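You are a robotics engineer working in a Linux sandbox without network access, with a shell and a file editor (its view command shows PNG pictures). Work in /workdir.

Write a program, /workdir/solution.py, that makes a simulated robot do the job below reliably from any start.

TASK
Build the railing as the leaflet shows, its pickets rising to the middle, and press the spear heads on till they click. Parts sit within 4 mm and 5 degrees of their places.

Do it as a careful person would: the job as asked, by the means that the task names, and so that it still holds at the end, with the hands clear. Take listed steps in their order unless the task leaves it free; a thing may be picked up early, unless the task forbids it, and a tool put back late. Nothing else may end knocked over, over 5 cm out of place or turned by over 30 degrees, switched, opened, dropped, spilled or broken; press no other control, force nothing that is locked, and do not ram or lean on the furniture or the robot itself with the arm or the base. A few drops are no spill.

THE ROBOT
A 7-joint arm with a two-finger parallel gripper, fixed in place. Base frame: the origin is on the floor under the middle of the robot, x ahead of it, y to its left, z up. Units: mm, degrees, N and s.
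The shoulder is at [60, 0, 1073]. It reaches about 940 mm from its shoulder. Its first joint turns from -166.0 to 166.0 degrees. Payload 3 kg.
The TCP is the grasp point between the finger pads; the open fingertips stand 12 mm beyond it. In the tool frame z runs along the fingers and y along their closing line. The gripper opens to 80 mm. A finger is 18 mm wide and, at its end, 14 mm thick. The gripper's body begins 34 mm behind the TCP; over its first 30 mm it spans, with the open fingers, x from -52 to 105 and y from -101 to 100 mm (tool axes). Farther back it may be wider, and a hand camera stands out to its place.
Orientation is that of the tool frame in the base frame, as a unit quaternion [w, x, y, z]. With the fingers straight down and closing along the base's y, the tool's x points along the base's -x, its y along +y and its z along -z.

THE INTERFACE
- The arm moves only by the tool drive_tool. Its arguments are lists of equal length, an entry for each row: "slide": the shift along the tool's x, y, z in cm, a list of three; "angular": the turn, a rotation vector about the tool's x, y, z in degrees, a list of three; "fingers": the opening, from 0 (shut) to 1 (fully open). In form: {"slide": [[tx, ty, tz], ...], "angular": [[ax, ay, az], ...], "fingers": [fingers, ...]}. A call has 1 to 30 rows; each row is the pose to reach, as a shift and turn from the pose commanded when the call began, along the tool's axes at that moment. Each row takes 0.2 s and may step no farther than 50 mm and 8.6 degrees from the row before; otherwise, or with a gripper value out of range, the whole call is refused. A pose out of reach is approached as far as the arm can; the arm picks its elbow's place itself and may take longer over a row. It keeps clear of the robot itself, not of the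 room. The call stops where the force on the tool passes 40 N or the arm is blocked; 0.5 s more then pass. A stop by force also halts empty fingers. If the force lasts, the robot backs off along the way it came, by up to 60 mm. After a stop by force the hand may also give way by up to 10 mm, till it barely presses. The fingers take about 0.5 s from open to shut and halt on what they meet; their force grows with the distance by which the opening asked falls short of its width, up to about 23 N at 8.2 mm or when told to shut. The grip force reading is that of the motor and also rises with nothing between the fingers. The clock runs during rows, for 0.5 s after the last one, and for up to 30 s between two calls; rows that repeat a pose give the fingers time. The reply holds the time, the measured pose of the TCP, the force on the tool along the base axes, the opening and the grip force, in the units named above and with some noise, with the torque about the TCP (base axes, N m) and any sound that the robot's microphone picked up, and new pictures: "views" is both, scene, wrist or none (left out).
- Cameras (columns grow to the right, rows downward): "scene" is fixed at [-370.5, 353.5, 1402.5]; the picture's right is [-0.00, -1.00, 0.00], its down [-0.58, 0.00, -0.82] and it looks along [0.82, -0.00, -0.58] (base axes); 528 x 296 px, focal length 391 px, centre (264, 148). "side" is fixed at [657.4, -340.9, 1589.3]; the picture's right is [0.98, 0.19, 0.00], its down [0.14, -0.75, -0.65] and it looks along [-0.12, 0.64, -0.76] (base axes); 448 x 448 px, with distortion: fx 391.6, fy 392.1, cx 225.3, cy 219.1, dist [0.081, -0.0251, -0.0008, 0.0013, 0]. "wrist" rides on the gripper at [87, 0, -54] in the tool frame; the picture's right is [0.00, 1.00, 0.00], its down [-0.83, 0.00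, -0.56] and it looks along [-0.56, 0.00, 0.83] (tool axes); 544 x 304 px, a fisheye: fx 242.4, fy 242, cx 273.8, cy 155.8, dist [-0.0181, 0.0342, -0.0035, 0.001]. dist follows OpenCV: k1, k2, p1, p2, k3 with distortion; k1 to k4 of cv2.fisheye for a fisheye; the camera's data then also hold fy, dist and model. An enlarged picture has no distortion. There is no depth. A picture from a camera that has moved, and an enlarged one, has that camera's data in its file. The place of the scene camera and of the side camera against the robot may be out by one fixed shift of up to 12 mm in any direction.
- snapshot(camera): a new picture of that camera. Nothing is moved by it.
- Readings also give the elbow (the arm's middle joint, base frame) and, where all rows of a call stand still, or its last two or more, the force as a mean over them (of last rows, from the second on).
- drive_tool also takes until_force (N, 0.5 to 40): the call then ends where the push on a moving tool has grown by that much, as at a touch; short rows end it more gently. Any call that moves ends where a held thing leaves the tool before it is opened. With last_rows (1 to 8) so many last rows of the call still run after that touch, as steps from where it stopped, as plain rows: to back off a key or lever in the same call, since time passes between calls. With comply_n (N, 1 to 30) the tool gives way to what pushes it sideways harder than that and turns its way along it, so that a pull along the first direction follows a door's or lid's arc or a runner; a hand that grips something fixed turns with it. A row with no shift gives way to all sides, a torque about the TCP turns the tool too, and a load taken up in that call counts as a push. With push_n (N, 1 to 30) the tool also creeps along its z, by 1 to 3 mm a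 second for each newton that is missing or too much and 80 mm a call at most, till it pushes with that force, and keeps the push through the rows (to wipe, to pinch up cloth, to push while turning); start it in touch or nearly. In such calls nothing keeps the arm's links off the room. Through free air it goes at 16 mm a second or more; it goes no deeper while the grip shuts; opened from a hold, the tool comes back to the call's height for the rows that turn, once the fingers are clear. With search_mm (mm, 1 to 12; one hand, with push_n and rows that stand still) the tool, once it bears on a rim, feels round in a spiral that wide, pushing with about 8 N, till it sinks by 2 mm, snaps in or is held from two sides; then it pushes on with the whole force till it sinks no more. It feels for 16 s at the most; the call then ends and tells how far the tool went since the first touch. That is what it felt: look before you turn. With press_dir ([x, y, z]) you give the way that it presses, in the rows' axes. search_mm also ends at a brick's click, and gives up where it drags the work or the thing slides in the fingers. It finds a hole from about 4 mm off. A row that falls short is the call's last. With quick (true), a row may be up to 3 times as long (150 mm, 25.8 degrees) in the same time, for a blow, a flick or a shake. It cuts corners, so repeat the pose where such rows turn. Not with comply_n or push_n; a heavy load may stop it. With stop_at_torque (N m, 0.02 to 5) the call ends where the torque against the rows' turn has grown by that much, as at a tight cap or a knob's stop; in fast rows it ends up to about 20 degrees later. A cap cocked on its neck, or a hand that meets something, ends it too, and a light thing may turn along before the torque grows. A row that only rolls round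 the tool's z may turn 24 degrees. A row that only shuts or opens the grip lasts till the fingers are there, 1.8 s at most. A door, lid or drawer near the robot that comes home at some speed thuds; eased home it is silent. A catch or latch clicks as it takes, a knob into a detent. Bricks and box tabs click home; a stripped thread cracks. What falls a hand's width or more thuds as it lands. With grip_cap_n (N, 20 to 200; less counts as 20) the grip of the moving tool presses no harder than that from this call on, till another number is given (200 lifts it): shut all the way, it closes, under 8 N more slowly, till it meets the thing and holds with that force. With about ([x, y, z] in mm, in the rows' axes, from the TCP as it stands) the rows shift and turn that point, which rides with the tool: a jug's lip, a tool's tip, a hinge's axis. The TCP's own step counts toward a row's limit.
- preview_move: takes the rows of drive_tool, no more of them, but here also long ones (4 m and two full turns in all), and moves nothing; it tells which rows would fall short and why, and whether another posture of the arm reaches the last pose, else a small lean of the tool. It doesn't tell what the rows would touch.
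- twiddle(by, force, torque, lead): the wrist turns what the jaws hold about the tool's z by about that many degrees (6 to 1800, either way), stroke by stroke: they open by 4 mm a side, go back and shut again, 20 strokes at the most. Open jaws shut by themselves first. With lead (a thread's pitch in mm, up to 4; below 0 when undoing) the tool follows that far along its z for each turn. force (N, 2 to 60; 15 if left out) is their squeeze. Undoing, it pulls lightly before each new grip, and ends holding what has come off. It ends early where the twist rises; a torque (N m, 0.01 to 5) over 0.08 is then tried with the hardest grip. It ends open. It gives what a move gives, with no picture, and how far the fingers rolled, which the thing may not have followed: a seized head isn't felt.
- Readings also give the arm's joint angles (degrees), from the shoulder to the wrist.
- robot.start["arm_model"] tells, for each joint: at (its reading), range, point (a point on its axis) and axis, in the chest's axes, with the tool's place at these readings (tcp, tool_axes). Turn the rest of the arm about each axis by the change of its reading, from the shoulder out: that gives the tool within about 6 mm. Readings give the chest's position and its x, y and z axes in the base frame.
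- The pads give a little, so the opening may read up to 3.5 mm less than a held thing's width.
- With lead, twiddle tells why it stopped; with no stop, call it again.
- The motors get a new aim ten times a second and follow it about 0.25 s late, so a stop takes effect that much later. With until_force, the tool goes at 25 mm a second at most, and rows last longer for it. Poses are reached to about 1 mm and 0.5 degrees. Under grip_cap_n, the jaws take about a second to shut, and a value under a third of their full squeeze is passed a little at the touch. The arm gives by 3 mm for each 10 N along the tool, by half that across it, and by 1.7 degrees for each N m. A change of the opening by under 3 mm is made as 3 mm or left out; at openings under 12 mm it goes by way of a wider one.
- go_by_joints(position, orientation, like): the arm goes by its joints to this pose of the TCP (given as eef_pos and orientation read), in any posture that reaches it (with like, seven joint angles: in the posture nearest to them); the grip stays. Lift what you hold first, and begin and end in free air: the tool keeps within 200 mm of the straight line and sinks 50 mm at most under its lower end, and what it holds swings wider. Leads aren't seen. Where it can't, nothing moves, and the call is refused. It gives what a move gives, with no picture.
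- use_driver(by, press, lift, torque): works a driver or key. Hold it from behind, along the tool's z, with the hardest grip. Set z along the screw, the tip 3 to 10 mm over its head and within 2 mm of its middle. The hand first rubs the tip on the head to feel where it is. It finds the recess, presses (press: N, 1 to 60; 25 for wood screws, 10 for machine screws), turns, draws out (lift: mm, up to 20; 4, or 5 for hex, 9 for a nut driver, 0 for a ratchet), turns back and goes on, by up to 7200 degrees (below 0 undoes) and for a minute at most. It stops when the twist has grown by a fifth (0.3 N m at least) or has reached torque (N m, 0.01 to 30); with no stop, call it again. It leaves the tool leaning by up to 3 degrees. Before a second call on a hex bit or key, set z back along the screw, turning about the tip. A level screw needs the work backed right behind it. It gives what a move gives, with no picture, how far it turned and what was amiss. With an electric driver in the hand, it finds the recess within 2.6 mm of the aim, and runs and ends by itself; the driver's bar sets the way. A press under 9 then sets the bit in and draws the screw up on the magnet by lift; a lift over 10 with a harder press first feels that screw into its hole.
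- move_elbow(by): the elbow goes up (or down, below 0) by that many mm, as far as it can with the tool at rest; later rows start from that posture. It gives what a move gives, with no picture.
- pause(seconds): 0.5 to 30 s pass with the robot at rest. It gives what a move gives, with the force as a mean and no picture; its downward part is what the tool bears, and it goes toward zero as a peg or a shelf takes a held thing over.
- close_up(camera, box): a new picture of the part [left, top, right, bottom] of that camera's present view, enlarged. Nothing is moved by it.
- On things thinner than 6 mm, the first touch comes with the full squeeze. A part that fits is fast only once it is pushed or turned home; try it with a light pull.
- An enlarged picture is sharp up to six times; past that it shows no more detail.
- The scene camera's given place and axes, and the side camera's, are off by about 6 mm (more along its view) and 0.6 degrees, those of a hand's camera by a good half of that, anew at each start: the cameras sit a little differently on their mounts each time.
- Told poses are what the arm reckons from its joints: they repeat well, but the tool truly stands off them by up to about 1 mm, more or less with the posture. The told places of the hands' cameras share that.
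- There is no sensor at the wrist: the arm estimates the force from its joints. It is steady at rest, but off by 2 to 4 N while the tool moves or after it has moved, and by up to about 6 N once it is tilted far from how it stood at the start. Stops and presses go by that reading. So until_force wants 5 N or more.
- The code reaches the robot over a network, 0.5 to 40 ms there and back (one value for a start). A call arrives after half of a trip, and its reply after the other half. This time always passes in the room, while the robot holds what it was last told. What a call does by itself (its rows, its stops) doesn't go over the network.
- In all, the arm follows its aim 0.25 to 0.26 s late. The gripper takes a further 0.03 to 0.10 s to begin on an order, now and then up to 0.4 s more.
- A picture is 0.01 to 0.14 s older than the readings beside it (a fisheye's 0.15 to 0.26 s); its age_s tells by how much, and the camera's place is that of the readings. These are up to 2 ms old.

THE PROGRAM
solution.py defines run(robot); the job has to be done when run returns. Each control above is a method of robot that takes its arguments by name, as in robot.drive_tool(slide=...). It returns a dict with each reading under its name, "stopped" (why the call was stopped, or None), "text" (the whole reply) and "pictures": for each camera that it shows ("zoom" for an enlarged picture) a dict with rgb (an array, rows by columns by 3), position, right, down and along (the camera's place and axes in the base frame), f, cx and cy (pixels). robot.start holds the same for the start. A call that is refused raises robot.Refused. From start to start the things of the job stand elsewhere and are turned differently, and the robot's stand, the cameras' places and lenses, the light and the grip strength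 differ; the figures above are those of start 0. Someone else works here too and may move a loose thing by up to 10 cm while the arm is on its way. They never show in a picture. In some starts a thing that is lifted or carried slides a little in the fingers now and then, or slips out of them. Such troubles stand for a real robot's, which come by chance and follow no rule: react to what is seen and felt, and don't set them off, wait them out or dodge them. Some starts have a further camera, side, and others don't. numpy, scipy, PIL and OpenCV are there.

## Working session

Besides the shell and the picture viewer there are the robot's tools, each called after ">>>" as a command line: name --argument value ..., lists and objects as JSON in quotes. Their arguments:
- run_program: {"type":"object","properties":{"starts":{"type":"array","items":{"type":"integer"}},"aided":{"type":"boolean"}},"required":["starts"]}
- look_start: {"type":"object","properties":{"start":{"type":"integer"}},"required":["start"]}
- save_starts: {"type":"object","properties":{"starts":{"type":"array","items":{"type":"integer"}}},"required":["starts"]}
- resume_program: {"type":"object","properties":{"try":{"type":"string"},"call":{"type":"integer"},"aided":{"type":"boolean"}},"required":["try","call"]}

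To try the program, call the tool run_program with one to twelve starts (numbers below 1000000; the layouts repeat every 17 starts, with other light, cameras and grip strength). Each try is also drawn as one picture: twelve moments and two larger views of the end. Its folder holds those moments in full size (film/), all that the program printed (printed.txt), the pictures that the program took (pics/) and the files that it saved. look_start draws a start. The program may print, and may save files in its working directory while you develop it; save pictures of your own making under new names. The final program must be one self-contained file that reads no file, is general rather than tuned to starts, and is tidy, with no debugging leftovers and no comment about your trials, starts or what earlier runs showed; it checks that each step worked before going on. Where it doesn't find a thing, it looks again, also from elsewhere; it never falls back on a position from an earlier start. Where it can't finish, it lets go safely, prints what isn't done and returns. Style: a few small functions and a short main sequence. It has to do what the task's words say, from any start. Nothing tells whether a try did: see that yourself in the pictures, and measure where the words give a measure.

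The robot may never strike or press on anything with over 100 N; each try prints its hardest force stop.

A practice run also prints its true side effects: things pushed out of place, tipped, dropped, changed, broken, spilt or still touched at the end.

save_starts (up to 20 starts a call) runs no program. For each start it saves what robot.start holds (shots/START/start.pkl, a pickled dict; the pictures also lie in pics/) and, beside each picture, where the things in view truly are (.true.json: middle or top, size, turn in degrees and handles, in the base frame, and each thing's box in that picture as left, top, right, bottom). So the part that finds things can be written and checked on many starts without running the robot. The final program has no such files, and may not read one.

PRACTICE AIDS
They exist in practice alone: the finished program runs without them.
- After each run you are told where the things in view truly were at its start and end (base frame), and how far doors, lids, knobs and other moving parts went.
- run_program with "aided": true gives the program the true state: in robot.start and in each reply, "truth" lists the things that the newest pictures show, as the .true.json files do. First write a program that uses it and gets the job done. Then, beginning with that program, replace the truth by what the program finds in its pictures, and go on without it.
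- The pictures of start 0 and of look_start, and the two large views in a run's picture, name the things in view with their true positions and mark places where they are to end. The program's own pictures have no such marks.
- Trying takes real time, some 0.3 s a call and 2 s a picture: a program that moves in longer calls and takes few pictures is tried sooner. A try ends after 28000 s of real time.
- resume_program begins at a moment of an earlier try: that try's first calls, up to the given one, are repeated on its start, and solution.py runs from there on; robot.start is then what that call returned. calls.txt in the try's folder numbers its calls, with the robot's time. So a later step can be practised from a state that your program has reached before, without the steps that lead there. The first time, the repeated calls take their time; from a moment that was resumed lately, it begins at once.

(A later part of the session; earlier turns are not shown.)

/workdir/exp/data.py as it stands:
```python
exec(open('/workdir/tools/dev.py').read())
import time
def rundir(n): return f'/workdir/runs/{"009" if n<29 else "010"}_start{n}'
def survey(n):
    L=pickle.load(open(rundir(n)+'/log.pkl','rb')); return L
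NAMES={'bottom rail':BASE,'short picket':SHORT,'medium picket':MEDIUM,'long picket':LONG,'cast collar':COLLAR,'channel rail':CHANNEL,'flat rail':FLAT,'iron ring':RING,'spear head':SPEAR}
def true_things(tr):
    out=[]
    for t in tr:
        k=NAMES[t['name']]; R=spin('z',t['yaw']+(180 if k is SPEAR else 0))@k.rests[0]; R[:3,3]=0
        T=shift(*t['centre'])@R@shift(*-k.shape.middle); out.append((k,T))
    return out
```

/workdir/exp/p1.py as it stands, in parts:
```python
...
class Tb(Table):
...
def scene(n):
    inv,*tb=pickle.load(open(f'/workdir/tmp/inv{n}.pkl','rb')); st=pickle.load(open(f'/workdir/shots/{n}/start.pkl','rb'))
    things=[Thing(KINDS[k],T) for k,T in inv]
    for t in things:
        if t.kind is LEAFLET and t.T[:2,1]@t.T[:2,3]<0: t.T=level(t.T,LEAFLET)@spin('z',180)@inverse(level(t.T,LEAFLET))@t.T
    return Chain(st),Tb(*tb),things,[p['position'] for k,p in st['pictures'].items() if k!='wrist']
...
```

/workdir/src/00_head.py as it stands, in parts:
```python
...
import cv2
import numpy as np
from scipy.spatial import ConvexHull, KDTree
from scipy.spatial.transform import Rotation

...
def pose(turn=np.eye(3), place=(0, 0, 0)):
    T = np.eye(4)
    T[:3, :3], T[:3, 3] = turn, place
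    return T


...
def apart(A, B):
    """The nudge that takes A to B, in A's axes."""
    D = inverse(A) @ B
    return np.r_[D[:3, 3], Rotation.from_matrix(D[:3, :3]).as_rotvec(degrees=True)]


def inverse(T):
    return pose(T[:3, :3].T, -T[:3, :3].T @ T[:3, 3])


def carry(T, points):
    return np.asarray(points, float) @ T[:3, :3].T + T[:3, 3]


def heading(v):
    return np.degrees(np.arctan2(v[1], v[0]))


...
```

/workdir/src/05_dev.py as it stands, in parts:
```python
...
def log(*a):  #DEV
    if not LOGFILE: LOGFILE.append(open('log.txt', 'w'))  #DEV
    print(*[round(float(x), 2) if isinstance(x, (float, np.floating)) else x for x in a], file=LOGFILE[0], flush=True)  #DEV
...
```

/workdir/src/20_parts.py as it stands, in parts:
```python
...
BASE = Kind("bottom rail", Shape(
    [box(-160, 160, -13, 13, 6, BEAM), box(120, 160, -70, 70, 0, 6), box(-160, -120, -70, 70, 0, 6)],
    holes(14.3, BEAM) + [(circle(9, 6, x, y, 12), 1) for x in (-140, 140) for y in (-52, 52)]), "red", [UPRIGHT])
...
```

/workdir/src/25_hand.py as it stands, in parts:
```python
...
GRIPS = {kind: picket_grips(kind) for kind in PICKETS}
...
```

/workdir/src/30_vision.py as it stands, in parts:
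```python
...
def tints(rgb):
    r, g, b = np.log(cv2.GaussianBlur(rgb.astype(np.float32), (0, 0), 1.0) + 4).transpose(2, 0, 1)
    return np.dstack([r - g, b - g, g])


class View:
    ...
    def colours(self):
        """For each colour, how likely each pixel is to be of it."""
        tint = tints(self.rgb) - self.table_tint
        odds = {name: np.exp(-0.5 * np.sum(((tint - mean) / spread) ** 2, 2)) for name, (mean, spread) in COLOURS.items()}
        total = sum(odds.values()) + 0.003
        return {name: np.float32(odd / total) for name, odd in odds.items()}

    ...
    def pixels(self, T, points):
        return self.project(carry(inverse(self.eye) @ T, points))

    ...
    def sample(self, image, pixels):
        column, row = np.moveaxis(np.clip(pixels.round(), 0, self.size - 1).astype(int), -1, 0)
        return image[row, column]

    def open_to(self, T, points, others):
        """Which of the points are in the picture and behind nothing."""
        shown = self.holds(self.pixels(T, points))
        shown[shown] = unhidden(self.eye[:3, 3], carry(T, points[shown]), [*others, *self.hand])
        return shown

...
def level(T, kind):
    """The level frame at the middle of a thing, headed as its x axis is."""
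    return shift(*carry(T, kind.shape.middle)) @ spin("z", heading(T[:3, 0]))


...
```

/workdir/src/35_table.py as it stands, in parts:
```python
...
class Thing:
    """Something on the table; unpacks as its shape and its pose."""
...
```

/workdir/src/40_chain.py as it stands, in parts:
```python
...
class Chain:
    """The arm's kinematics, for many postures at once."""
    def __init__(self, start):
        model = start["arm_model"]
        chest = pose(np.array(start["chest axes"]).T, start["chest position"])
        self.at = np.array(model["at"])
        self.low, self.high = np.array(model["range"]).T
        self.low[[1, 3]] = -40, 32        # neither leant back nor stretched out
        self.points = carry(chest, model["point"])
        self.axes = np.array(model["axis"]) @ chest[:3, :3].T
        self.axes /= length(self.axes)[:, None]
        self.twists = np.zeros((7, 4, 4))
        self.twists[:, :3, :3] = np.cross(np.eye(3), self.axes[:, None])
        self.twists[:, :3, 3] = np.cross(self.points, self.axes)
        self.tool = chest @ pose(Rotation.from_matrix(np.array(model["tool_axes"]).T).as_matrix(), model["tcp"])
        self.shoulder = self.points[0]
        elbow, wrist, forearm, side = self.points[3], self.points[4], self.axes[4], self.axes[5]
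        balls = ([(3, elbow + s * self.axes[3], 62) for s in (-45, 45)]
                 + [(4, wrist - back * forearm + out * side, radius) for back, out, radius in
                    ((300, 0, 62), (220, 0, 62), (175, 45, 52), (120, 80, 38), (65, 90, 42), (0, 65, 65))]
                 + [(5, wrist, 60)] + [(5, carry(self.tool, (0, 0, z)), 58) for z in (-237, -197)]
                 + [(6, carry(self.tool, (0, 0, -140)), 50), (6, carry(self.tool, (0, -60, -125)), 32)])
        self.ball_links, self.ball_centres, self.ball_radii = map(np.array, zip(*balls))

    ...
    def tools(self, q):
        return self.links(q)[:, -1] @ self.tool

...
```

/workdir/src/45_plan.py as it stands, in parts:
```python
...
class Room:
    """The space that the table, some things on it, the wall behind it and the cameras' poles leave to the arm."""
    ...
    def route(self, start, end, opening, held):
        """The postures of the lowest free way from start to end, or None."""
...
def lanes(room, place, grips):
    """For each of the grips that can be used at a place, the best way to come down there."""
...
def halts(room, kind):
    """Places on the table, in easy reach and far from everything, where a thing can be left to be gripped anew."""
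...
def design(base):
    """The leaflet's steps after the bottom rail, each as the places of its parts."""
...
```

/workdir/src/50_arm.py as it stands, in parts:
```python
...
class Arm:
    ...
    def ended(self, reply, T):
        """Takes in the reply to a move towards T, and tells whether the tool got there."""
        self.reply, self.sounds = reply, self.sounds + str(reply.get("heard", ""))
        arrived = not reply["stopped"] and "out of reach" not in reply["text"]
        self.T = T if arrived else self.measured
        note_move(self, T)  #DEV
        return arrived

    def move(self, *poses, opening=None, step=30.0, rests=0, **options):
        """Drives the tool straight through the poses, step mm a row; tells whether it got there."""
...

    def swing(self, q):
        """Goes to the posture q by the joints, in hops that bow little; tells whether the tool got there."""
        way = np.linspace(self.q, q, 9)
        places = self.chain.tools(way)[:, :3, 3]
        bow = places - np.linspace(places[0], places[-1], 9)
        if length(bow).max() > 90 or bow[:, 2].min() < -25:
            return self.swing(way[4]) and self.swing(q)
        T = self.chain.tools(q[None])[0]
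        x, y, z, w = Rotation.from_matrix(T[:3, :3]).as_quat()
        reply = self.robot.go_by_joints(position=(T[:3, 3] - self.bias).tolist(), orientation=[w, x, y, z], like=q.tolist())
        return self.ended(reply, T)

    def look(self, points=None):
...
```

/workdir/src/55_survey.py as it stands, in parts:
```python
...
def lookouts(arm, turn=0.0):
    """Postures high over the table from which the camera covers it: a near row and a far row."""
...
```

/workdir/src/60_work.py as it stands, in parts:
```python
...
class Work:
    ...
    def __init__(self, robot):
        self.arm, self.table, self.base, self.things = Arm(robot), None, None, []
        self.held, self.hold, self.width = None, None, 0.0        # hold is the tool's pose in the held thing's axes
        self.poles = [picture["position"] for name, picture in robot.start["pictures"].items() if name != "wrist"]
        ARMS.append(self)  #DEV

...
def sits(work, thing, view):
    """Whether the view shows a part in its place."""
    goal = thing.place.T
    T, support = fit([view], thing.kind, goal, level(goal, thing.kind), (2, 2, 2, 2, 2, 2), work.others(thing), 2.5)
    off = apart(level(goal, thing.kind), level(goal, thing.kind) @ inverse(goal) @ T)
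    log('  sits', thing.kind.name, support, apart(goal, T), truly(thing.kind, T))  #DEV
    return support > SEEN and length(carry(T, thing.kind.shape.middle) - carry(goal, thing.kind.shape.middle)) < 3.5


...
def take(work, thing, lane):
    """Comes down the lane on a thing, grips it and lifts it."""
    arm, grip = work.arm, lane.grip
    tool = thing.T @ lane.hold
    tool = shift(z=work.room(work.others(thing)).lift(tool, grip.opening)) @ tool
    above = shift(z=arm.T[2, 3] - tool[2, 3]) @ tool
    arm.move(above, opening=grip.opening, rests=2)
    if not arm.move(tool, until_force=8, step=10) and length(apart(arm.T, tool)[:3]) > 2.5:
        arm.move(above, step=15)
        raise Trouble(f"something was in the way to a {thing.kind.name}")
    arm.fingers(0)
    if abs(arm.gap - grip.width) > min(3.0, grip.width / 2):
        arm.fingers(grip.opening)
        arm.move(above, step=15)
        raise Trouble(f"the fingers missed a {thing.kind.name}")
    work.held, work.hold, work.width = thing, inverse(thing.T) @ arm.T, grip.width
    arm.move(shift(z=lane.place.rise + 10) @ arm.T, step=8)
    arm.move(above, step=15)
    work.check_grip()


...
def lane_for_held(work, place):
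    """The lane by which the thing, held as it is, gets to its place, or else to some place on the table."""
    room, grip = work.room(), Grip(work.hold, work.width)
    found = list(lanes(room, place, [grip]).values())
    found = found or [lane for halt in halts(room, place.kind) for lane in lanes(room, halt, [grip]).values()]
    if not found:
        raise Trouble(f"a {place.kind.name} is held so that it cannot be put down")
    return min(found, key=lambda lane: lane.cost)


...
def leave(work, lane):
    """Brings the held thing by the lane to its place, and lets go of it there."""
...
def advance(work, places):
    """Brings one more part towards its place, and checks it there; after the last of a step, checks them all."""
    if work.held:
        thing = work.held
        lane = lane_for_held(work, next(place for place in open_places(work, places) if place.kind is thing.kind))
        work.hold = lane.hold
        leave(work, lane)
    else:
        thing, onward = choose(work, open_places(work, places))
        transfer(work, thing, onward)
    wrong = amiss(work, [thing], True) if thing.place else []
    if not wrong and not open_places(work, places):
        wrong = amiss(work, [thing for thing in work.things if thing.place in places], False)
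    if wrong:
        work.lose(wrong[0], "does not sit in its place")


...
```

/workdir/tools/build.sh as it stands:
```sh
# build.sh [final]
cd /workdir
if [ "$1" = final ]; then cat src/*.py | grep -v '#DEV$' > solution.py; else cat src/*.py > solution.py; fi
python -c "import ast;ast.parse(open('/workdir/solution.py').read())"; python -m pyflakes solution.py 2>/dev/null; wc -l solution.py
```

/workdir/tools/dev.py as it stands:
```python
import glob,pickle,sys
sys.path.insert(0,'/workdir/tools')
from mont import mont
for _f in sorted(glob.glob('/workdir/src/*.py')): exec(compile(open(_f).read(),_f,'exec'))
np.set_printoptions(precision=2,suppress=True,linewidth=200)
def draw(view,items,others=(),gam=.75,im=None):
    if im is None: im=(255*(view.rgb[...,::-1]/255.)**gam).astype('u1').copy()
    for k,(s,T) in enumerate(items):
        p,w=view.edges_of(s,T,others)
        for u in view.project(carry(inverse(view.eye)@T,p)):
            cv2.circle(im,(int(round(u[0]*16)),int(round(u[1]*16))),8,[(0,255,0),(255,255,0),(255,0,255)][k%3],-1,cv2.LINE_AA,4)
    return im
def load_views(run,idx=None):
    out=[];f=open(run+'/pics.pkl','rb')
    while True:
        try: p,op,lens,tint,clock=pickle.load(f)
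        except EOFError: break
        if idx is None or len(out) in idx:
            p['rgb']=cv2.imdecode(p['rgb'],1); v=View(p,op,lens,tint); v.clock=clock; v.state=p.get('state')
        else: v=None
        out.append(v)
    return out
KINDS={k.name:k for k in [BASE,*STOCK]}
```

```bash
cd /workdir; export OMP_NUM_THREADS=1 OPENBLAS_NUM_THREADS=1; cat tools/mont.py; cat > exp/d1.py <<'E'
exec(open('/workdir/tools/dev.py').read())
idx=[36,38,39,48,49,51]
vs=load_views('runs/014_start51',idx); ims=[]
for i in idx:
    v=vs[i]; th=[(KINDS[n].shape,T) for n,T,h,p in v.state['things']]
    B=th[0]
    core=BASE.shape.core[:200]; px=v.pixels(B[1],core[v.open_to(B[1],core,th[1:])])
    t=v.sample(tints(v.rgb)-v.table_tint,px)
    m=v.colours['table']>0.5
    print(i,len(px),np.median(t,0),v.sample(v.colours['red'],px).mean(),'tint',v.table_tint, 'table-like share',m.mean())
    ims.append(draw(v,[B],th[1:],gam=1))
cv2.imwrite('tmp/a.png',np.vstack([np.hstack([cv2.resize(i,(500,500)) for i in ims[:3]]),np.hstack([cv2.resize(i,(500,500)) for i in ims[3:]])]))
E
rm -f tmp/a.png; python exp/d1.py
```

```text
import sys, cv2, numpy as np
def mont(files, out, cols=3, scale=1.0):
    ims=[cv2.imread(f) if isinstance(f,str) else f for f in files]
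    ims=[cv2.resize(i,None,fx=scale,fy=scale,interpolation=cv2.INTER_CUBIC) for i in ims]
    h=max(i.shape[0] for i in ims); w=max(i.shape[1] for i in ims)
    rows=(len(ims)+cols-1)//cols
    M=np.zeros((rows*h,cols*w,3),np.uint8)
    for k,i in enumerate(ims):
        M[k//cols*h:k//cols*h+i.shape[0],k%cols*w:k%cols*w+i.shape[1]]=i
    cv2.imwrite(out,M)
if __name__=='__main__':
    mont(sys.argv[4:],sys.argv[1],int(sys.argv[2]),float(sys.argv[3]))
36 68 [ 0.66 -0.3  -0.49] 0.9815584 tint [-0.08  0.03  4.69] table-like share 0.5582896301903114
38 71 [ 0.61 -0.25 -0.66] 0.9571066 tint [-0.08  0.03  4.69] table-like share 0.5063223129325259
39 65 [ 0.61 -0.25 -0.54] 0.95097226 tint [-0.08  0.03  4.69] table-like share 0.5139590992647058
48 1 [ 0.73 -0.35 -0.82] 0.99372107 tint [-0.08  0.03  4.69] table-like share 0.45936283520761245
49 3 [ 0.71 -0.32 -0.49] 0.9963007 tint [-0.08  0.03  4.69] table-like share 0.47819123053633217
51 111 [ 0.66 -0.3  -0.95] 0.9037236 tint [-0.08  0.03  4.69] table-like share 0.47298402357266434
```

View /workdir/tmp/a.png

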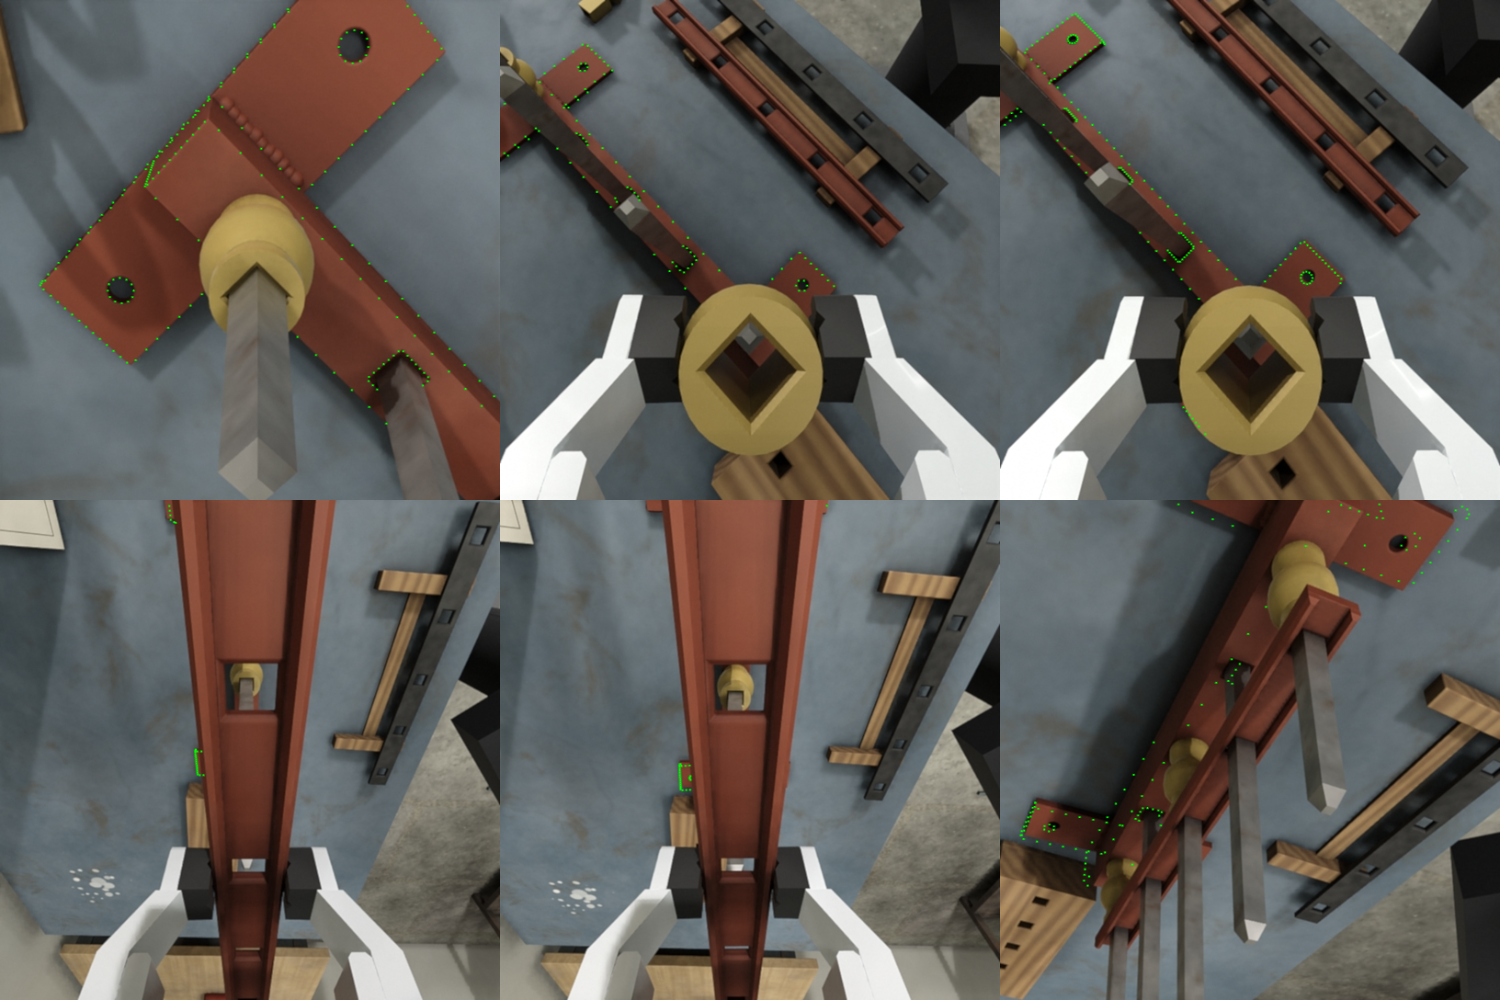

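```bash
cd /workdir; export OMP_NUM_THREADS=1 OPENBLAS_NUM_THREADS=1; cat > exp/d2.py <<'E'
exec(open('/workdir/tools/dev.py').read())
idx=[12,26,31,34,35,36,37,38,39,40,43,45,46,48,49,51,62,71,80]
vs=load_views('runs/014_start51',idx); ims=[]
for i in idx:
    v=vs[i]
    T=v.state['things'][0][1]
    t=[t for t in v.state['truth'] if 'bottom' in t['name']]
    print(i,carry(T,BASE.shape.middle),round(heading(T[:3,0]),2),[(x['centre'],x.get('turn')) for x in t])
print(t)
E
python exp/d2.py
```

```text
12 [452.31 371.83 757.55] 137.38 [([452.0, 371.0, 759.0], None)]
26 [452.22 372.22 757.82] 137.4 [([452.0, 371.0, 759.0], None)]
31 [452.28 371.89 757.88] 137.37 [([452.0, 371.0, 759.0], None)]
34 [452.74 372.64 758.01] 137.32 [([452.0, 371.0, 759.0], None)]
35 [452.23 371.6  758.07] 137.36 [([452.0, 371.0, 759.0], None)]
36 [452.46 371.83 758.13] 137.32 [([452.0, 371.0, 759.0], None)]
37 [452.45 371.69 758.48] 137.16 [([452.0, 371.0, 759.0], None)]
38 [452.45 371.69 758.48] 137.16 [([452.0, 371.0, 759.0], None)]
39 [451.36 371.77 758.47] 136.78 [([452.0, 371.0, 759.0], None)]
40 [451.36 371.77 758.47] 136.78 [([452.0, 371.0, 759.0], None)]
43 [451.36 371.77 758.47] 136.78 [([452.0, 371.0, 759.0], None)]
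45 [451.36 371.77 758.47] 136.78 [([452.0, 371.0, 759.0], None)]
46 [451.36 371.77 758.47] 136.78 [([452.0, 371.0, 759.0], None)]
48 [451.36 371.77 758.47] 136.78 [([452.0, 371.0, 759.0], None)]
49 [451.34 371.5  758.61] 133.81 [([452.0, 371.0, 759.0], None)]
51 [451.34 371.5  758.61] 133.81 [([452.0, 371.0, 759.0], None)]
62 [451.34 371.5  758.61] 133.81 [([452.0, 371.0, 759.0], None)]
71 [452.32 371.71 758.25] 137.37 [([452.0, 371.0, 759.0], None)]
80 [452.34 371.92 757.79] 137.38 [([452.0, 371.0, 759.0], None)]
[{'name': 'bottom rail', 'centre': [452.0, 371.0, 759.0], 'size': [320.0, 140.0, 38.0], 'yaw': -43.0, 'tilt': 0, 'foot_top_z': [740.0, 778.0]}]
```

```bash
cd /workdir; tail -22 runs/014_start59/log.txt | cut -c1-230; tail -5 runs/014_start59/calls.txt | cut -c1-400; ls runs/014_start59 runs/014_start59/film; cat runs/014_start59/printed.txt | tail -30
```

```text
  held medium picket 0.94 [ 0.85 -0.01 -0.34  0.01 -0.31  0.  ] TRUE [-0.  -1.   0.4] tilt 1
  base 0.84 [ 0.29  0.22 -0.04 -0.    0.   -0.01]
  lower medium picket low 0.0 rise 26
   mv 96 156.4 [343.2 539.6 957.9] err [-0.7  -0.06 -0.06  0.23  0.08 -0.46] F [0.8, -1.4, -1.0] gap 9.9 40.2 q [ 58  16   2 115  12  46 -79] 
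   mv 97 158.4 [343.3 538.8 943.2] err [ 0.08  0.39  0.52  0.23  0.08 -0.46] F [0.6, -2.4, -2.5] gap 9.9 40.4 q [ 58  18   3 116  12  44 -80] 
   mv 98 160.0 [343.1 539.  927. ] err [-0.51  0.41 -1.21  0.23  0.08 -0.46] F [0.1, -1.5, 0.5] gap 9.9 40.0 q [ 58  19   3 116  12  42 -80] stopped in row 2: the force on the tool changed by as much as was asked; the commanded po
   mv 99 161.1 [343. 539. 927.] err [-0.07  0.07  0.01  0.    0.    0.  ] F [0.2, -1.6, 0.5] gap 20.8 0.1 q [ 58  19   3 116  12  42 -80]  mean force: [0.06, -1.56, 0.43]
   mv 100 162.4 [343.7 539.1 996.9] err [-0.   -0.11 -0.18 -0.43  0.15  0.37] F [0.3, -1.8, -0.5] gap 20.8 0.1 q [ 57  14   3 113  11  51 -77] 
   mv 101 164.0 [343.8 539.6 996.9] err [-0.31 -0.51 -0.12 -0.38  0.26  0.31] F [0.5, -2.1, -0.3] gap 80.1 0.1 q [ 57  14   3 113  11  51 -77]  mean force: [0.44, -1.81, -0.27]
   pic 22 f 705.0
  base 0.97 [-0.43 -0.16  0.05  0.    0.   -0.05]
  sits medium picket 0.98 [-0.93 -0.01  0.71 -0.02  0.41  0.1 ] TRUE [ 0.6 -0.8 -0.1] tilt 0
transfer long picket grip 7 1.07 0.89 tops 75 71 goal [ 0.  0. 12.]
   mv 104 169.3 [ 199.9  867.7 1014.9] err [ 0.34 -0.17 -0.02 -0.21 -0.08 -0.14] F [2.2, -1.2, 1.5] gap 80.1 0.0 q [  90   57  -11   52  -24   43 -126] 
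   pic 23 f 1097.5
  locate long picket 0.9 [ 0.44  0.63  0.01 -0.    0.    0.16] TRUE [ 0.1 -1.3 -0.8] tilt 0
   mv 107 172.0 [ 199.2  867.1 1014.6] err [-0.55  0.57  0.06  0.24  0.14  0.02] F [2.7, -0.5, 0.6] gap 21.3 0.1 q [  90   56  -11   53  -24   42 -125]  mean force: [2.63, -0.45, 0.87]
   mv 108 175.5 [198.9 867.7 939.4] err [-0.56 -0.07  0.4   0.24  0.14  0.02] F [1.2, -0.4, 0.4] gap 21.3 0.1 q [  90   61  -12   54  -26   36 -121] 
   mv 109 176.9 [198.9 867.7 939.4] err [-0.56 -0.07  0.4   0.24  0.14  0.02] F [1.2, -0.2, 0.4] gap 9.9 40.2 q [  90   61  -12   54  -26   36 -121]  mean force: [1.18, -0.32, 0.56]
   mv 110 178.6 [198.2 867.9 979.4] err [-0.83 -0.7   0.18  0.24  0.14  0.02] F [0.9, -1.4, -1.3] gap 9.9 39.9 q [  89   58  -11   54  -26   40 -123] 
   mv 111 179.8 [ 198.6  868.1 1014.4] err [-0.46 -0.56  0.4   0.24  0.14  0.02] F [2.0, -0.9, -2.5] gap 9.9 40.1 q [  89   56  -10   52  -25   43 -125] 
   mv 112 181.1 [ 198.4  869.5 1074.8] err [-0.13 -0.17  0.68 -0.08 -0.04  0.01] F [1.9, -0.8, -1.8] gap 9.9 40.0 q [  88   56   -8   45  -24   50 -129] 
108 175.5 s drive_tool
109 176.9 s drive_tool
110 178.6 s drive_tool
111 179.8 s drive_tool
112 181.1 s go_by_joints
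runs/014_start59:
calls.txt
film
film.png
log.txt
pics
pics.pkl
printed.txt
solution.py
things.pkl

runs/014_start59/film:
00_0s.png
01_11s.png
02_22s.png
03_34s.png
04_77s.png
05_89s.png
06_107s.png
07_120s.png
08_137s.png
09_154s.png
10_172s.png
11_181s.png
Stopped because it found no way there; nothing moved. Not done: short picket, medium picket, long picket, collar, collar, collar, channel rail, ring, ring, ring, ring, flat rail, spear head, spear head, spear head, spear head, spear head.
Traceback (most recent call last):
  File "solution.py", line 1480, in run
    stand_clear(work)
    ~~~~~~~~~~~^^^^^^
  File "solution.py", line 1461, in stand_clear
    lane = lane_for_held(work, halts(work.room(), work.held.kind)[0])
  File "solution.py", line 1311, in lane_for_held
    raise Trouble(f"a {place.kind.name} is held so that it cannot be put down")
<run_path>.Trouble: a long picket is held so that it cannot be put down
```

```bash
cd /workdir; export OMP_NUM_THREADS=1 OPENBLAS_NUM_THREADS=1; sed -n 1,30p exp/p1.py | cut -c1-200; ls shots | head -80 | tr '\n' ' '; grep -E "mv (9[0-5]|8[0-9]) " runs/014_start59/log.txt | cut -c1-200
```

```text
exec(open('/workdir/exp/data.py').read())
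def log(*a): pass
class Tb(Table):
    def __init__(s,T,half,centre): s.T,s.half,s.centre=T,half,centre
def scene(n):
    inv,*tb=pickle.load(open(f'/workdir/tmp/inv{n}.pkl','rb')); st=pickle.load(open(f'/workdir/shots/{n}/start.pkl','rb'))
    things=[Thing(KINDS[k],T) for k,T in inv]
    for t in things:
        if t.kind is LEAFLET and t.T[:2,1]@t.T[:2,3]<0: t.T=level(t.T,LEAFLET)@spin('z',180)@inverse(level(t.T,LEAFLET))@t.T
    return Chain(st),Tb(*tb),things,[p['position'] for k,p in st['pictures'].items() if k!='wrist']
def desc(l,room):
    tool=l.place.T@l.hold; low=room.lift(tool,l.grip.opening)
    return f"t{np.degrees(np.arccos(-tool[2,2]))*(-1 if tool[2,0]>0 else 1):.0f} c{l.cost:.1f} lo{low:.0f}"
def simulate(chain,tb,things,poles,say=print):
    base=things[0]; steps=design(base); ok=True
    R=lambda *w: Room(chain,tb,[t for t in things if t not in w],poles)
    at=lambda t: Place(t.kind,t.T,30*(t.kind in PICKETS))
    q=chain.at; ghosts=[]
    for step in steps:
        ghosts+=[(p.kind.shape,p.T) for p in step]; kind=step[0].kind
        for t in [t for t in things if t.kind is kind and kind not in PICKETS]:
            fut=Room(chain,tb,[o for o in things if o is not t and o.kind not in PICKETS]+ghosts,poles)
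            if not lanes(fut,at(t),GRIPS[kind]):
                picks=lanes(R(t),at(t),GRIPS[kind]); fut=Room(chain,tb,[o for o in things]+ghosts,poles)
                plans=[(picks[g].cost+l.cost,picks[g],l) for h in halts(fut,kind) for g,l in lanes(fut,h,list(picks)).items()]
                if plans: c,a,b=min(plans,key=lambda e:e[0]); say('  stage',kind.name,desc(a,R(t)),desc(b,R(t))); t.T=b.place.T
                else: say('  cannot stage',kind.name,len(picks))
    for step in steps:
        line=''; todo=sorted(step,key=lambda p:-length(p.T[:2,3]-chain.shoulder[:2])); n=0
        while todo:
0 1 10 1002 11 12 13 14 15 16 17 18 19 2 3 4 5 50011 6 7 8 9    mv 82 137.5 [319.3 748.9 994.1] err [-0.22  0.02  0.53  0.13 -0.02 -0.  ] F [0.9, -1.8, 0.1] gap 80.1 0.0 q [73 46 -1 64 -4 62 29] 
   mv 85 140.1 [317.9 749.6 994.5] err [ 0.09  0.77 -0.32 -0.26 -0.3  -0.15] F [0.8, -1.0, 0.7] gap 21.6 0.0 q [72 45 -1 64 -4 61 28]  mean force: [0.73, -1.16, 0.62]
   mv 86 143.6 [317.8 749.3 920. ] err [ 0.43  0.63 -0.03 -0.26 -0.3  -0.15] F [0.0, -1.0, 0.7] gap 21.6 0.0 q [72 50 -1 68 -5 53 29] 
   mv 87 144.9 [317.9 749.2 920. ] err [ 0.43  0.49 -0.03 -0.16 -0.26 -0.16] F [0.1, -1.3, 0.7] gap 9.9 40.1 q [72 50 -1 68 -5 53 29]  mean force: [0.1, -1.11, 0.56]
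   mv 88 146.7 [317.9 749.3 960.9] err [ 0.2   0.56 -0.9  -0.26 -0.3  -0.15] F [1.3, -0.7, -2.2] gap 9.9 40.4 q [72 47 -1 67 -5 57 29] 
   mv 89 147.8 [318.  749.2 994.3] err [ 0.33  0.42 -0.16 -0.26 -0.3  -0.15] F [1.9, -0.5, -2.7] gap 9.9 39.7 q [72 45  0 64 -5 61 28] 
   mv 90 151.2 [344.9 538.3 998.3] err [ 0.03 -0.46 -0.2  -0.25 -0.09  0.21] F [-0.2, -1.2, -1.8] gap 9.9 39.8 q [ 55  13   5 113  11  51 -78] 
   mv 93 153.9 [343.5 539.4 963.8] err [ 0.53  0.08 -0.09  0.25 -0.24 -0.3 ] F [1.6, -1.2, -0.8] gap 9.9 39.7 q [ 58  16   2 115  12  46 -79] 
```

View /workdir/runs/014_start59/film/11_181s.png

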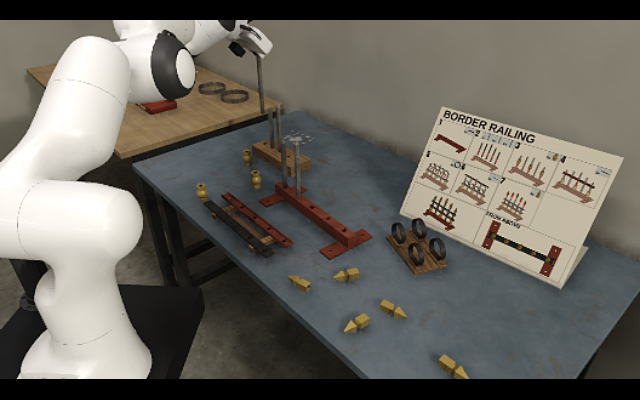

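```bash
cd /workdir; export OMP_NUM_THREADS=1 OPENBLAS_NUM_THREADS=1; cat exp/data.py | head -20; cat > exp/d3.py <<'E'
exec(open('/workdir/exp/p1.py').read().split('def desc')[0])
inverse=np.linalg.inv
v=load_views('runs/014_start59',[23])[23]
chain,tb,_,poles=scene(8)
inv,*t=pickle.load(open('runs/014_start59/things.pkl','rb')); tb=Tb(*t)
things=[Thing(KINDS[n],T) for n,T,h,p in v.state['things']]
long=[t for t in things if t.kind is LONG][0]
room=Room(chain,tb,[t for t in things if t is not long],poles)
pl=design(things[0])[0][2]
l=lanes(room,pl,[GRIPS[LONG][7]]); l=list(l.values())[0]
q0=np.array([89,56,-10,52,-25,43,-125.])
way=room.route(q0,l.q,10,(LONG.shape,inverse(l.hold)))
for q in way: print(q,chain.tools(q[None])[0][:3,3])
for q in np.linspace(way[0],way[1],9): print(q,chain.tools(q[None])[0][:3,3])
E
python exp/d3.py
```

```text
exec(open('/workdir/tools/dev.py').read())
import time
def rundir(n): return f'/workdir/runs/{"009" if n<29 else "010"}_start{n}'
def survey(n):
    L=pickle.load(open(rundir(n)+'/log.pkl','rb')); return L
NAMES={'bottom rail':BASE,'short picket':SHORT,'medium picket':MEDIUM,'long picket':LONG,'cast collar':COLLAR,'channel rail':CHANNEL,'flat rail':FLAT,'iron ring':RING,'spear head':SPEAR}
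def true_things(tr):
    out=[]
    for t in tr:
        k=NAMES[t['name']]; R=spin('z',t['yaw']+(180 if k is SPEAR else 0))@k.rests[0]; R[:3,3]=0
        T=shift(*t['centre'])@R@shift(*-k.shape.middle); out.append((k,T))
    return out
[  88.43   54.82   -8.82   45.6   -23.33   49.92 -128.96] [ 201.4   868.41 1080.96]
[ 46.06   9.99   0.62 118.05  48.4   58.58  66.75] [ 386.63  489.25 1017.2 ]
[  88.43   54.82   -8.82   45.6   -23.33   49.92 -128.96] [ 201.4   868.41 1080.96]
[  83.13   49.22   -7.64   54.66  -14.36   51.   -104.5 ] [ 262.19  830.45 1064.42]
[ 77.83  43.61  -6.46  63.71  -5.4   52.08 -80.03] [ 310.31  785.53 1050.26]
[ 72.54  38.01  -5.28  72.77   3.57  53.17 -55.57] [ 346.15  736.31 1038.85]
[ 67.24  32.41  -4.1   81.82  12.53  54.25 -31.11] [ 370.71  685.08 1030.3 ]
[61.95 26.8  -2.92 90.88 21.5  55.33 -6.64] [ 385.39  633.65 1024.43]
[56.65 21.2  -1.74 99.94 30.47 56.42 17.82] [ 391.82  583.35 1020.76]
[ 51.35  15.6   -0.56 108.99  39.43  57.5   42.28] [ 391.68  535.06 1018.63]
[ 46.06   9.99   0.62 118.05  48.4   58.58  66.75] [ 386.63  489.25 1017.2 ]
```

```bash
cd /workdir; cat src/00_head.py src/40_chain.py > solution.py; cat >> solution.py <<'E'
import pickle
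def run(robot):
    st=dict(robot.start); m=pickle.loads(MODEL); st.update(m); chain=Chain(st)
    q0=np.array([88.43,54.82,-8.82,45.6,-23.33,49.92,-128.96]); q1=np.array([46.06,9.99,0.62,118.05,48.4,58.58,66.75])
    def go(q,up=0,like=True,name=''):
        T=chain.tools(q[None])[0]; x,y,z,w=Rotation.from_matrix(T[:3,:3]).as_quat()
        try:
            r=robot.go_by_joints(position=(T[:3,3]+(0,0,up)).tolist(),orientation=[w,x,y,z],**({'like':q.tolist()} if like else {}))
            print(name,'ok',r['eef_pos'],r['joint angles'],r['clock'],r['text'].split('\n')[-2:]); return True
        except robot.Refused as e: print(name,'refused',e); return False
    for name,q,up,like in [('same',q1,0,True),('nolike',q1,0,False),('up50',q1,50,True),('7/8',q0+(q1-q0)*7/8,0,True),('3/4',q0+(q1-q0)*.75,0,True),('half',(q0+q1)/2,0,True)]:
        if go(q,up,like,name): go(q0,name='back')
    go((q0+q1)/2,name='half'); go(q1,name='rest')
E
python - <<'E'
import pickle
st=pickle.load(open('/workdir/shots/8/start.pkl','rb'))
m={k:st[k] for k in ('arm_model','chest axes','chest position')}
open('/workdir/solution.py','a').write('MODEL='+repr(pickle.dumps(m))+'\n')
print(m['chest position'])
E
grep -n "chest" -r runs/014_start59/pics/*.json | head -2; ls runs/014_start59/pics | head -3
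```

```text
[-0.1, 0.1, 1072.9]
000_scene.json
000_scene.png
000_side.json
```

>>> resume_program --try "014_start59" --call 112

```text
start 59: the program ran to its end; ended at 181 s after 8 calls; force stops 0; side effects: rl picket2 is still touched; picture: runs/015_start59/film.png
truly, at the start (base frame, mm): bottom rail middle [386.0, 490.0, 759.0], turned -49.0 degrees; short picket middle [229.0, 838.0, 830.0], turned -45.0 degrees; medium picket middle [318.0, 749.0, 840.0], turned -45.0 degrees; long picket middle [199.0, 868.0, 850.0], turned -45.0 degrees; medium picket middle [258.0, 808.0, 840.0], turned -45.0 degrees; short picket middle [288.0, 779.0, 830.0], turned -45.0 degrees; cast collar middle [156.0, 779.0, 765.0], turned 95.0 degrees; cast collar middle [207.0, 644.0, 765.0], turned -54.0 degrees; cast collar middle [70.0, 562.0, 765.0], turned 148.0 degrees; channel rail middle [237.0, 461.0, 759.0], turned -46.0 degrees; flat rail middle [196.0, 422.0, 756.0], turned -46.0 degrees; iron ring middle [604.0, 395.0, 774.0], turned -67.0 degrees; iron ring middle [656.0, 417.0, 774.0], turned -67.0 degrees; iron ring middle [637.0, 318.0, 774.0], turned -67.0 degrees; iron ring middle [688.0, 339.0, 774.0], turned -67.0 degrees; spear head middle [477.0, 265.0, 749.0], turned 21.0 degrees
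truly, at the end (base frame, mm): bottom rail middle [386.0, 490.0, 759.0], turned -49.0 degrees; short picket middle [229.0, 838.0, 830.0], turned -45.0 degrees; medium picket middle [344.0, 538.0, 847.0], turned 41.0 degrees; long picket middle [198.0, 870.0, 986.0], turned -45.0 degrees; medium picket middle [258.0, 808.0, 840.0], turned -45.0 degrees; short picket middle [302.0, 586.0, 837.0], turned -49.0 degrees; cast collar middle [156.0, 779.0, 765.0], turned 95.0 degrees; cast collar middle [207.0, 644.0, 765.0], turned -54.0 degrees; cast collar middle [70.0, 562.0, 765.0], turned 148.0 degrees; channel rail middle [237.0, 461.0, 759.0], turned -46.0 degrees; flat rail middle [196.0, 422.0, 756.0], turned -46.0 degrees; iron ring middle [604.0, 395.0, 774.0], turned -67.0 degrees; iron ring middle [656.0, 417.0, 774.0], turned -67.0 degrees; iron ring middle [637.0, 318.0, 774.0], turned -67.0 degrees; iron ring middle [688.0, 339.0, 774.0], turned -67.0 degrees; spear head middle [477.0, 265.0, 749.0], turned 21.0 degrees
same refused it found no way there; nothing moved
nolike refused it found no way there; nothing moved
up50 refused it found no way there; nothing moved
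7/8 refused it found no way there; nothing moved
3/4 refused it found no way there; nothing moved
half refused it found no way there; nothing moved
half refused it found no way there; nothing moved
rest refused it found no way there; nothing moved
```

```bash
cd /workdir; python - <<'E'
import re
def sub(f,a,b):
    s=open(f).read(); assert s.count(a)==1,(f,a,s.count(a)); open(f,'w').write(s.replace(a,b))
sub('src/00_head.py','''def inverse(T):
    return pose(T[:3, :3].T, -T[:3, :3].T @ T[:3, 3])


''','')
sub('src/00_head.py','import numpy as np\n','import numpy as np\nfrom numpy.linalg import inv as inverse\n')
sub('src/50_arm.py','''        way = np.linspace(self.q, q, 9)
        places = self.chain.tools(way)[:, :3, 3]
        bow = places - np.linspace(places[0], places[-1], 9)
''','''        way = np.linspace(self.q, q, 9)
        tools = self.chain.tools(way)
        bow = tools[:, :3, 3] - np.linspace(*tools[[0, -1], :3, 3], 9)
''')
sub('src/50_arm.py','''        T = self.chain.tools(q[None])[0]
        x, y, z, w = Rotation.from_matrix(T[:3, :3]).as_quat()
        reply = self.robot.go_by_joints(position=(T[:3, 3] - self.bias).tolist(), orientation=[w, x, y, z], like=q.tolist())
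        return self.ended(reply, T)
''','''        x, y, z, w = Rotation.from_matrix(tools[-1, :3, :3]).as_quat()
        try:
            return self.ended(self.robot.go_by_joints(position=(tools[-1, :3, 3] - self.bias).tolist(),
                                                      orientation=[w, x, y, z], like=q.tolist()), tools[-1])
        except self.robot.Refused:
            log('REFUSED', self.q, q)  #DEV
            return self.move(*tools[1:5], step=15) and (self.swing(q) if tries else self.move(*tools[5:], step=15))
''')
sub('src/50_arm.py','def swing(self, q):','def swing(self, q, tries=2):')
sub('src/50_arm.py','(self.swing(q) if tries else','(self.swing(q, tries - 1) if tries else')
sub('src/50_arm.py','''"""Goes to the posture q by the joints, in hops that bow little; tells whether the tool got there."""''','''"""Goes to the posture q by the joints, in hops that bow little, or else in rows; tells whether it got there."""''')
sub('src/60_work.py','''    off = apart(level(goal, thing.kind), level(goal, thing.kind) @ inverse(goal) @ T)
''','')
sub('src/60_work.py','''        self.held, self.hold, self.width = None, None, 0.0        # hold is the tool's pose in the held thing's axes
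''','''        self.held, self.hold, self.width = None, None, 0.0        # hold is the tool's pose in the held thing's axes
        self.origin = None        # the place that the held thing was taken from
''')
sub('src/60_work.py','''    work.held, work.hold, work.width = thing, inverse(thing.T) @ arm.T, grip.width
''','''    work.held, work.hold, work.width, work.origin = thing, inverse(thing.T) @ arm.T, grip.width, lane.place
''')
sub('src/60_work.py','''    found = found or [lane for halt in halts(room, place.kind) for lane in lanes(room, halt, [grip]).values()]
''','''    found = found or [lane for halt in [*halts(room, place.kind), work.origin] for lane in lanes(room, halt, [grip]).values()]
''')
sub('src/60_work.py','''    if work.held:
        lane = lane_for_held(work, halts(work.room(), work.held.kind)[0])
        work.hold = lane.hold
        leave(work, lane)
    work.go(lookouts(work.arm)[2])
''','''    try:
        if work.held:
            lane = lane_for_held(work, work.origin)
            work.hold = lane.hold
            leave(work, lane)
        work.go(lookouts(work.arm)[2])
    except (Trouble, work.arm.robot.Refused) as trouble:
        print(f"The hand could not be taken away: {trouble}.")
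''')
E
bash tools/build.sh
```

```text
1484 solution.py
```

>>> run_program --starts '[51,59,60,61]' --aided true

```text
start 51: the program ran to its end; ended at 1222 s after 799 calls; force stops 0; side effects: none; picture: runs/016_start51/film.png
truly, at the start (base frame, mm): bottom rail middle [452.0, 371.0, 759.0], turned -43.0 degrees; short picket middle [247.0, 634.0, 830.0], turned -47.0 degrees; medium picket middle [333.0, 541.0, 840.0], turned -47.0 degrees; long picket middle [219.0, 665.0, 850.0], turned -47.0 degrees; medium picket middle [276.0, 603.0, 840.0], turned -47.0 degrees; short picket middle [304.0, 572.0, 830.0], turned -47.0 degrees; cast collar middle [223.0, 429.0, 765.0], turned -176.0 degrees; cast collar middle [582.0, 475.0, 765.0], turned 114.0 degrees; cast collar middle [137.0, 608.0, 765.0], turned -45.0 degrees; channel rail middle [347.0, 280.0, 759.0], turned -47.0 degrees; flat rail middle [306.0, 242.0, 756.0], turned -47.0 degrees; iron ring middle [639.0, 238.0, 774.0], turned -81.0 degrees; iron ring middle [694.0, 247.0, 774.0], turned -81.0 degrees; iron ring middle [652.0, 155.0, 774.0], turned -81.0 degrees; iron ring middle [707.0, 164.0, 774.0], turned -81.0 degrees; spear head middle [575.0, -51.0, 749.0], turned -25.0 degrees
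truly, at the end (base frame, mm): bottom rail middle [452.0, 371.0, 759.0], turned -43.0 degrees; short picket middle [358.0, 459.0, 837.0], turned -43.0 degrees; medium picket middle [499.0, 328.0, 847.0], turned -43.0 degrees; long picket middle [452.0, 371.0, 857.0], turned -133.0 degrees; medium picket middle [405.0, 415.0, 847.0], turned -43.0 degrees; short picket middle [546.0, 284.0, 837.0], turned -133.0 degrees; cast collar middle [358.0, 458.0, 803.0], turned 137.0 degrees; cast collar middle [452.0, 371.0, 803.0], turned 133.0 degrees; cast collar middle [546.0, 284.0, 803.0], turned -134.0 degrees; channel rail middle [452.0, 372.0, 833.0], turned 137.0 degrees; flat rail middle [453.0, 372.0, 887.0], turned -43.0 degrees; iron ring middle [429.0, 394.0, 859.0], turned -43.0 degrees; iron ring middle [382.0, 437.0, 859.0], turned -43.0 degrees; iron ring middle [478.0, 350.0, 859.0], turned -43.0 degrees; iron ring middle [523.0, 306.0, 859.0], turned -40.0 degrees; spear head middle [360.0, 460.0, 931.0], turned 137.0 degrees
Stopped because a spear head does not go into its place. Not done: spear head.

start 59: the program ran to its end; ended at 909 s after 549 calls; force stops 0; side effects: none; picture: runs/016_start59/film.png
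truly, at the start (base frame, mm): bottom rail middle [386.0, 490.0, 759.0], turned -49.0 degrees; short picket middle [229.0, 838.0, 830.0], turned -45.0 degrees; medium picket middle [318.0, 749.0, 840.0], turned -45.0 degrees; long picket middle [199.0, 868.0, 850.0], turned -45.0 degrees; medium picket middle [258.0, 808.0, 840.0], turned -45.0 degrees; short picket middle [288.0, 779.0, 830.0], turned -45.0 degrees; cast collar middle [156.0, 779.0, 765.0], turned 95.0 degrees; cast collar middle [207.0, 644.0, 765.0], turned -54.0 degrees; cast collar middle [70.0, 562.0, 765.0], turned 148.0 degrees; channel rail middle [237.0, 461.0, 759.0], turned -46.0 degrees; flat rail middle [196.0, 422.0, 756.0], turned -46.0 degrees; iron ring middle [604.0, 395.0, 774.0], turned -67.0 degrees; iron ring middle [656.0, 417.0, 774.0], turned -67.0 degrees; iron ring middle [637.0, 318.0, 774.0], turned -67.0 degrees; iron ring middle [688.0, 339.0, 774.0], turned -67.0 degrees; spear head middle [477.0, 265.0, 749.0], turned 21.0 degrees
truly, at the end (base frame, mm): bottom rail middle [386.0, 490.0, 759.0], turned -49.0 degrees; short picket middle [471.0, 394.0, 837.0], turned 41.0 degrees; medium picket middle [344.0, 538.0, 847.0], turned 41.0 degrees; long picket middle [387.0, 490.0, 857.0], turned 41.0 degrees; medium picket middle [429.0, 442.0, 847.0], turned 41.0 degrees; short picket middle [302.0, 586.0, 837.0], turned -49.0 degrees; cast collar middle [471.0, 393.0, 803.0], turned -139.0 degrees; cast collar middle [387.0, 491.0, 803.0], turned -139.0 degrees; cast collar middle [303.0, 586.0, 803.0], turned 131.0 degrees; channel rail middle [387.0, 490.0, 833.0], turned 131.0 degrees; flat rail middle [386.0, 491.0, 887.0], turned -49.0 degrees; iron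 ring middle [407.0, 467.0, 859.0], turned -49.0 degrees; iron ring middle [451.0, 417.0, 859.0], turned 131.0 degrees; iron ring middle [322.0, 563.0, 859.0], turned -52.0 degrees; iron ring middle [366.0, 513.0, 859.0], turned -49.0 degrees; spear head middle [471.0, 394.0, 931.0], turned -48.0 degrees

start 60: the program ran to its end; ended at 842 s after 514 calls; force stops 0; side effects: none; picture: runs/016_start60/film.png
truly, at the start (base frame, mm): bottom rail middle [583.0, 164.0, 759.0], turned -88.0 degrees; short picket middle [615.0, 604.0, 830.0], turned -111.0 degrees; medium picket middle [570.0, 486.0, 840.0], turned -111.0 degrees; long picket middle [630.0, 643.0, 850.0], turned -111.0 degrees; medium picket middle [600.0, 565.0, 840.0], turned -111.0 degrees; short picket middle [585.0, 525.0, 830.0], turned -111.0 degrees; cast collar middle [387.0, 520.0, 765.0], turned -6.0 degrees; cast collar middle [375.0, 423.0, 765.0], turned 40.0 degrees; cast collar middle [732.0, 249.0, 765.0], turned -148.0 degrees; channel rail middle [461.0, 208.0, 759.0], turned -93.0 degrees; flat rail middle [405.0, 211.0, 756.0], turned -93.0 degrees; iron ring middle [597.0, -62.0, 774.0], turned -87.0 degrees; iron ring middle [653.0, -58.0, 774.0], turned -87.0 degrees; iron ring middle [602.0, -145.0, 774.0], turned -87.0 degrees; iron ring middle [658.0, -142.0, 774.0], turned -87.0 degrees; spear head middle [715.0, 0.0, 749.0], turned 111.0 degrees
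truly, at the end (base frame, mm): bottom rail middle [583.0, 164.0, 759.0], turned -88.0 degrees; short picket middle [588.0, 36.0, 837.0], turned -88.0 degrees; medium picket middle [580.0, 228.0, 847.0], turned -88.0 degrees; long picket middle [583.0, 164.0, 857.0], turned -90.0 degrees; medium picket middle [586.0, 100.0, 847.0], turned -88.0 degrees; short picket middle [577.0, 292.0, 837.0], turned -88.0 degrees; cast collar middle [578.0, 292.0, 803.0], turned 5.0 degrees; cast collar middle [583.0, 164.0, 803.0], turned -3.0 degrees; cast collar middle [588.0, 36.0, 803.0], turned -87.0 degrees; channel rail middle [583.0, 164.0, 833.0], turned -88.0 degrees; flat rail middle [583.0, 164.0, 887.0], turned -88.0 degrees; iron ring middle [584.0, 132.0, 859.0], turned 92.0 degrees; iron ring middle [587.0, 68.0, 859.0], turned 93.0 degrees; iron ring middle [578.0, 260.0, 859.0], turned 92.0 degrees; iron ring middle [581.0, 195.0, 859.0], turned 91.0 degrees; spear head middle [585.0, 101.0, 951.0], turned -87.0 degrees

start 61: the program ran to its end; ended at 1028 s after 639 calls; force stops 0; side effects: none; picture: runs/016_start61/film.png
truly, at the start (base frame, mm): bottom rail middle [731.0, 43.0, 759.0], turned 95.0 degrees; short picket middle [750.0, 419.0, 830.0], turned -77.0 degrees; medium picket middle [778.0, 297.0, 840.0], turned -77.0 degrees; long picket middle [740.0, 460.0, 850.0], turned -77.0 degrees; medium picket middle [759.0, 379.0, 840.0], turned -77.0 degrees; short picket middle [769.0, 338.0, 830.0], turned -77.0 degrees; cast collar middle [582.0, 558.0, 765.0], turned -80.0 degrees; cast collar middle [644.0, 332.0, 765.0], turned -103.0 degrees; cast collar middle [574.0, 467.0, 765.0], turned 149.0 degrees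; channel rail middle [532.0, 147.0, 759.0], turned -92.0 degrees; flat rail middle [476.0, 150.0, 756.0], turned -92.0 degrees; iron ring middle [689.0, -197.0, 774.0], turned -107.0 degrees; iron ring middle [743.0, -213.0, 774.0], turned -107.0 degrees; iron ring middle [665.0, -278.0, 774.0], turned -107.0 degrees; iron ring middle [719.0, -294.0, 774.0], turned -107.0 degrees; spear head middle [595.0, -4.0, 749.0], turned -30.0 degrees
truly, at the end (base frame, mm): bottom rail middle [731.0, 43.0, 759.0], turned 95.0 degrees; short picket middle [719.0, 170.0, 837.0], turned 6.0 degrees; medium picket middle [737.0, -21.0, 847.0], turned 5.0 degrees; long picket middle [731.0, 43.0, 857.0], turned 5.0 degrees; medium picket middle [725.0, 107.0, 847.0], turned -85.0 degrees; short picket middle [742.0, -85.0, 837.0], turned -175.0 degrees; cast collar middle [731.0, 43.0, 803.0], turned -175.0 degrees; cast collar middle [720.0, 170.0, 803.0], turned -174.0 degrees; cast collar middle [743.0, -85.0, 803.0], turned 95.0 degrees; channel rail middle [731.0, 43.0, 833.0], turned -85.0 degrees; flat rail middle [731.0, 42.0, 887.0], turned -85.0 degrees; iron ring middle [735.0, 12.0, 859.0], turned -88.0 degrees; iron ring middle [729.0, 75.0, 859.0], turned -85.0 degrees; iron ring middle [739.0, -54.0, 859.0], turned -85.0 degrees; iron ring middle [723.0, 138.0, 859.0], turned -85.0 degrees; spear head middle [736.0, -21.0, 951.0], turned -175.0 degrees
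```

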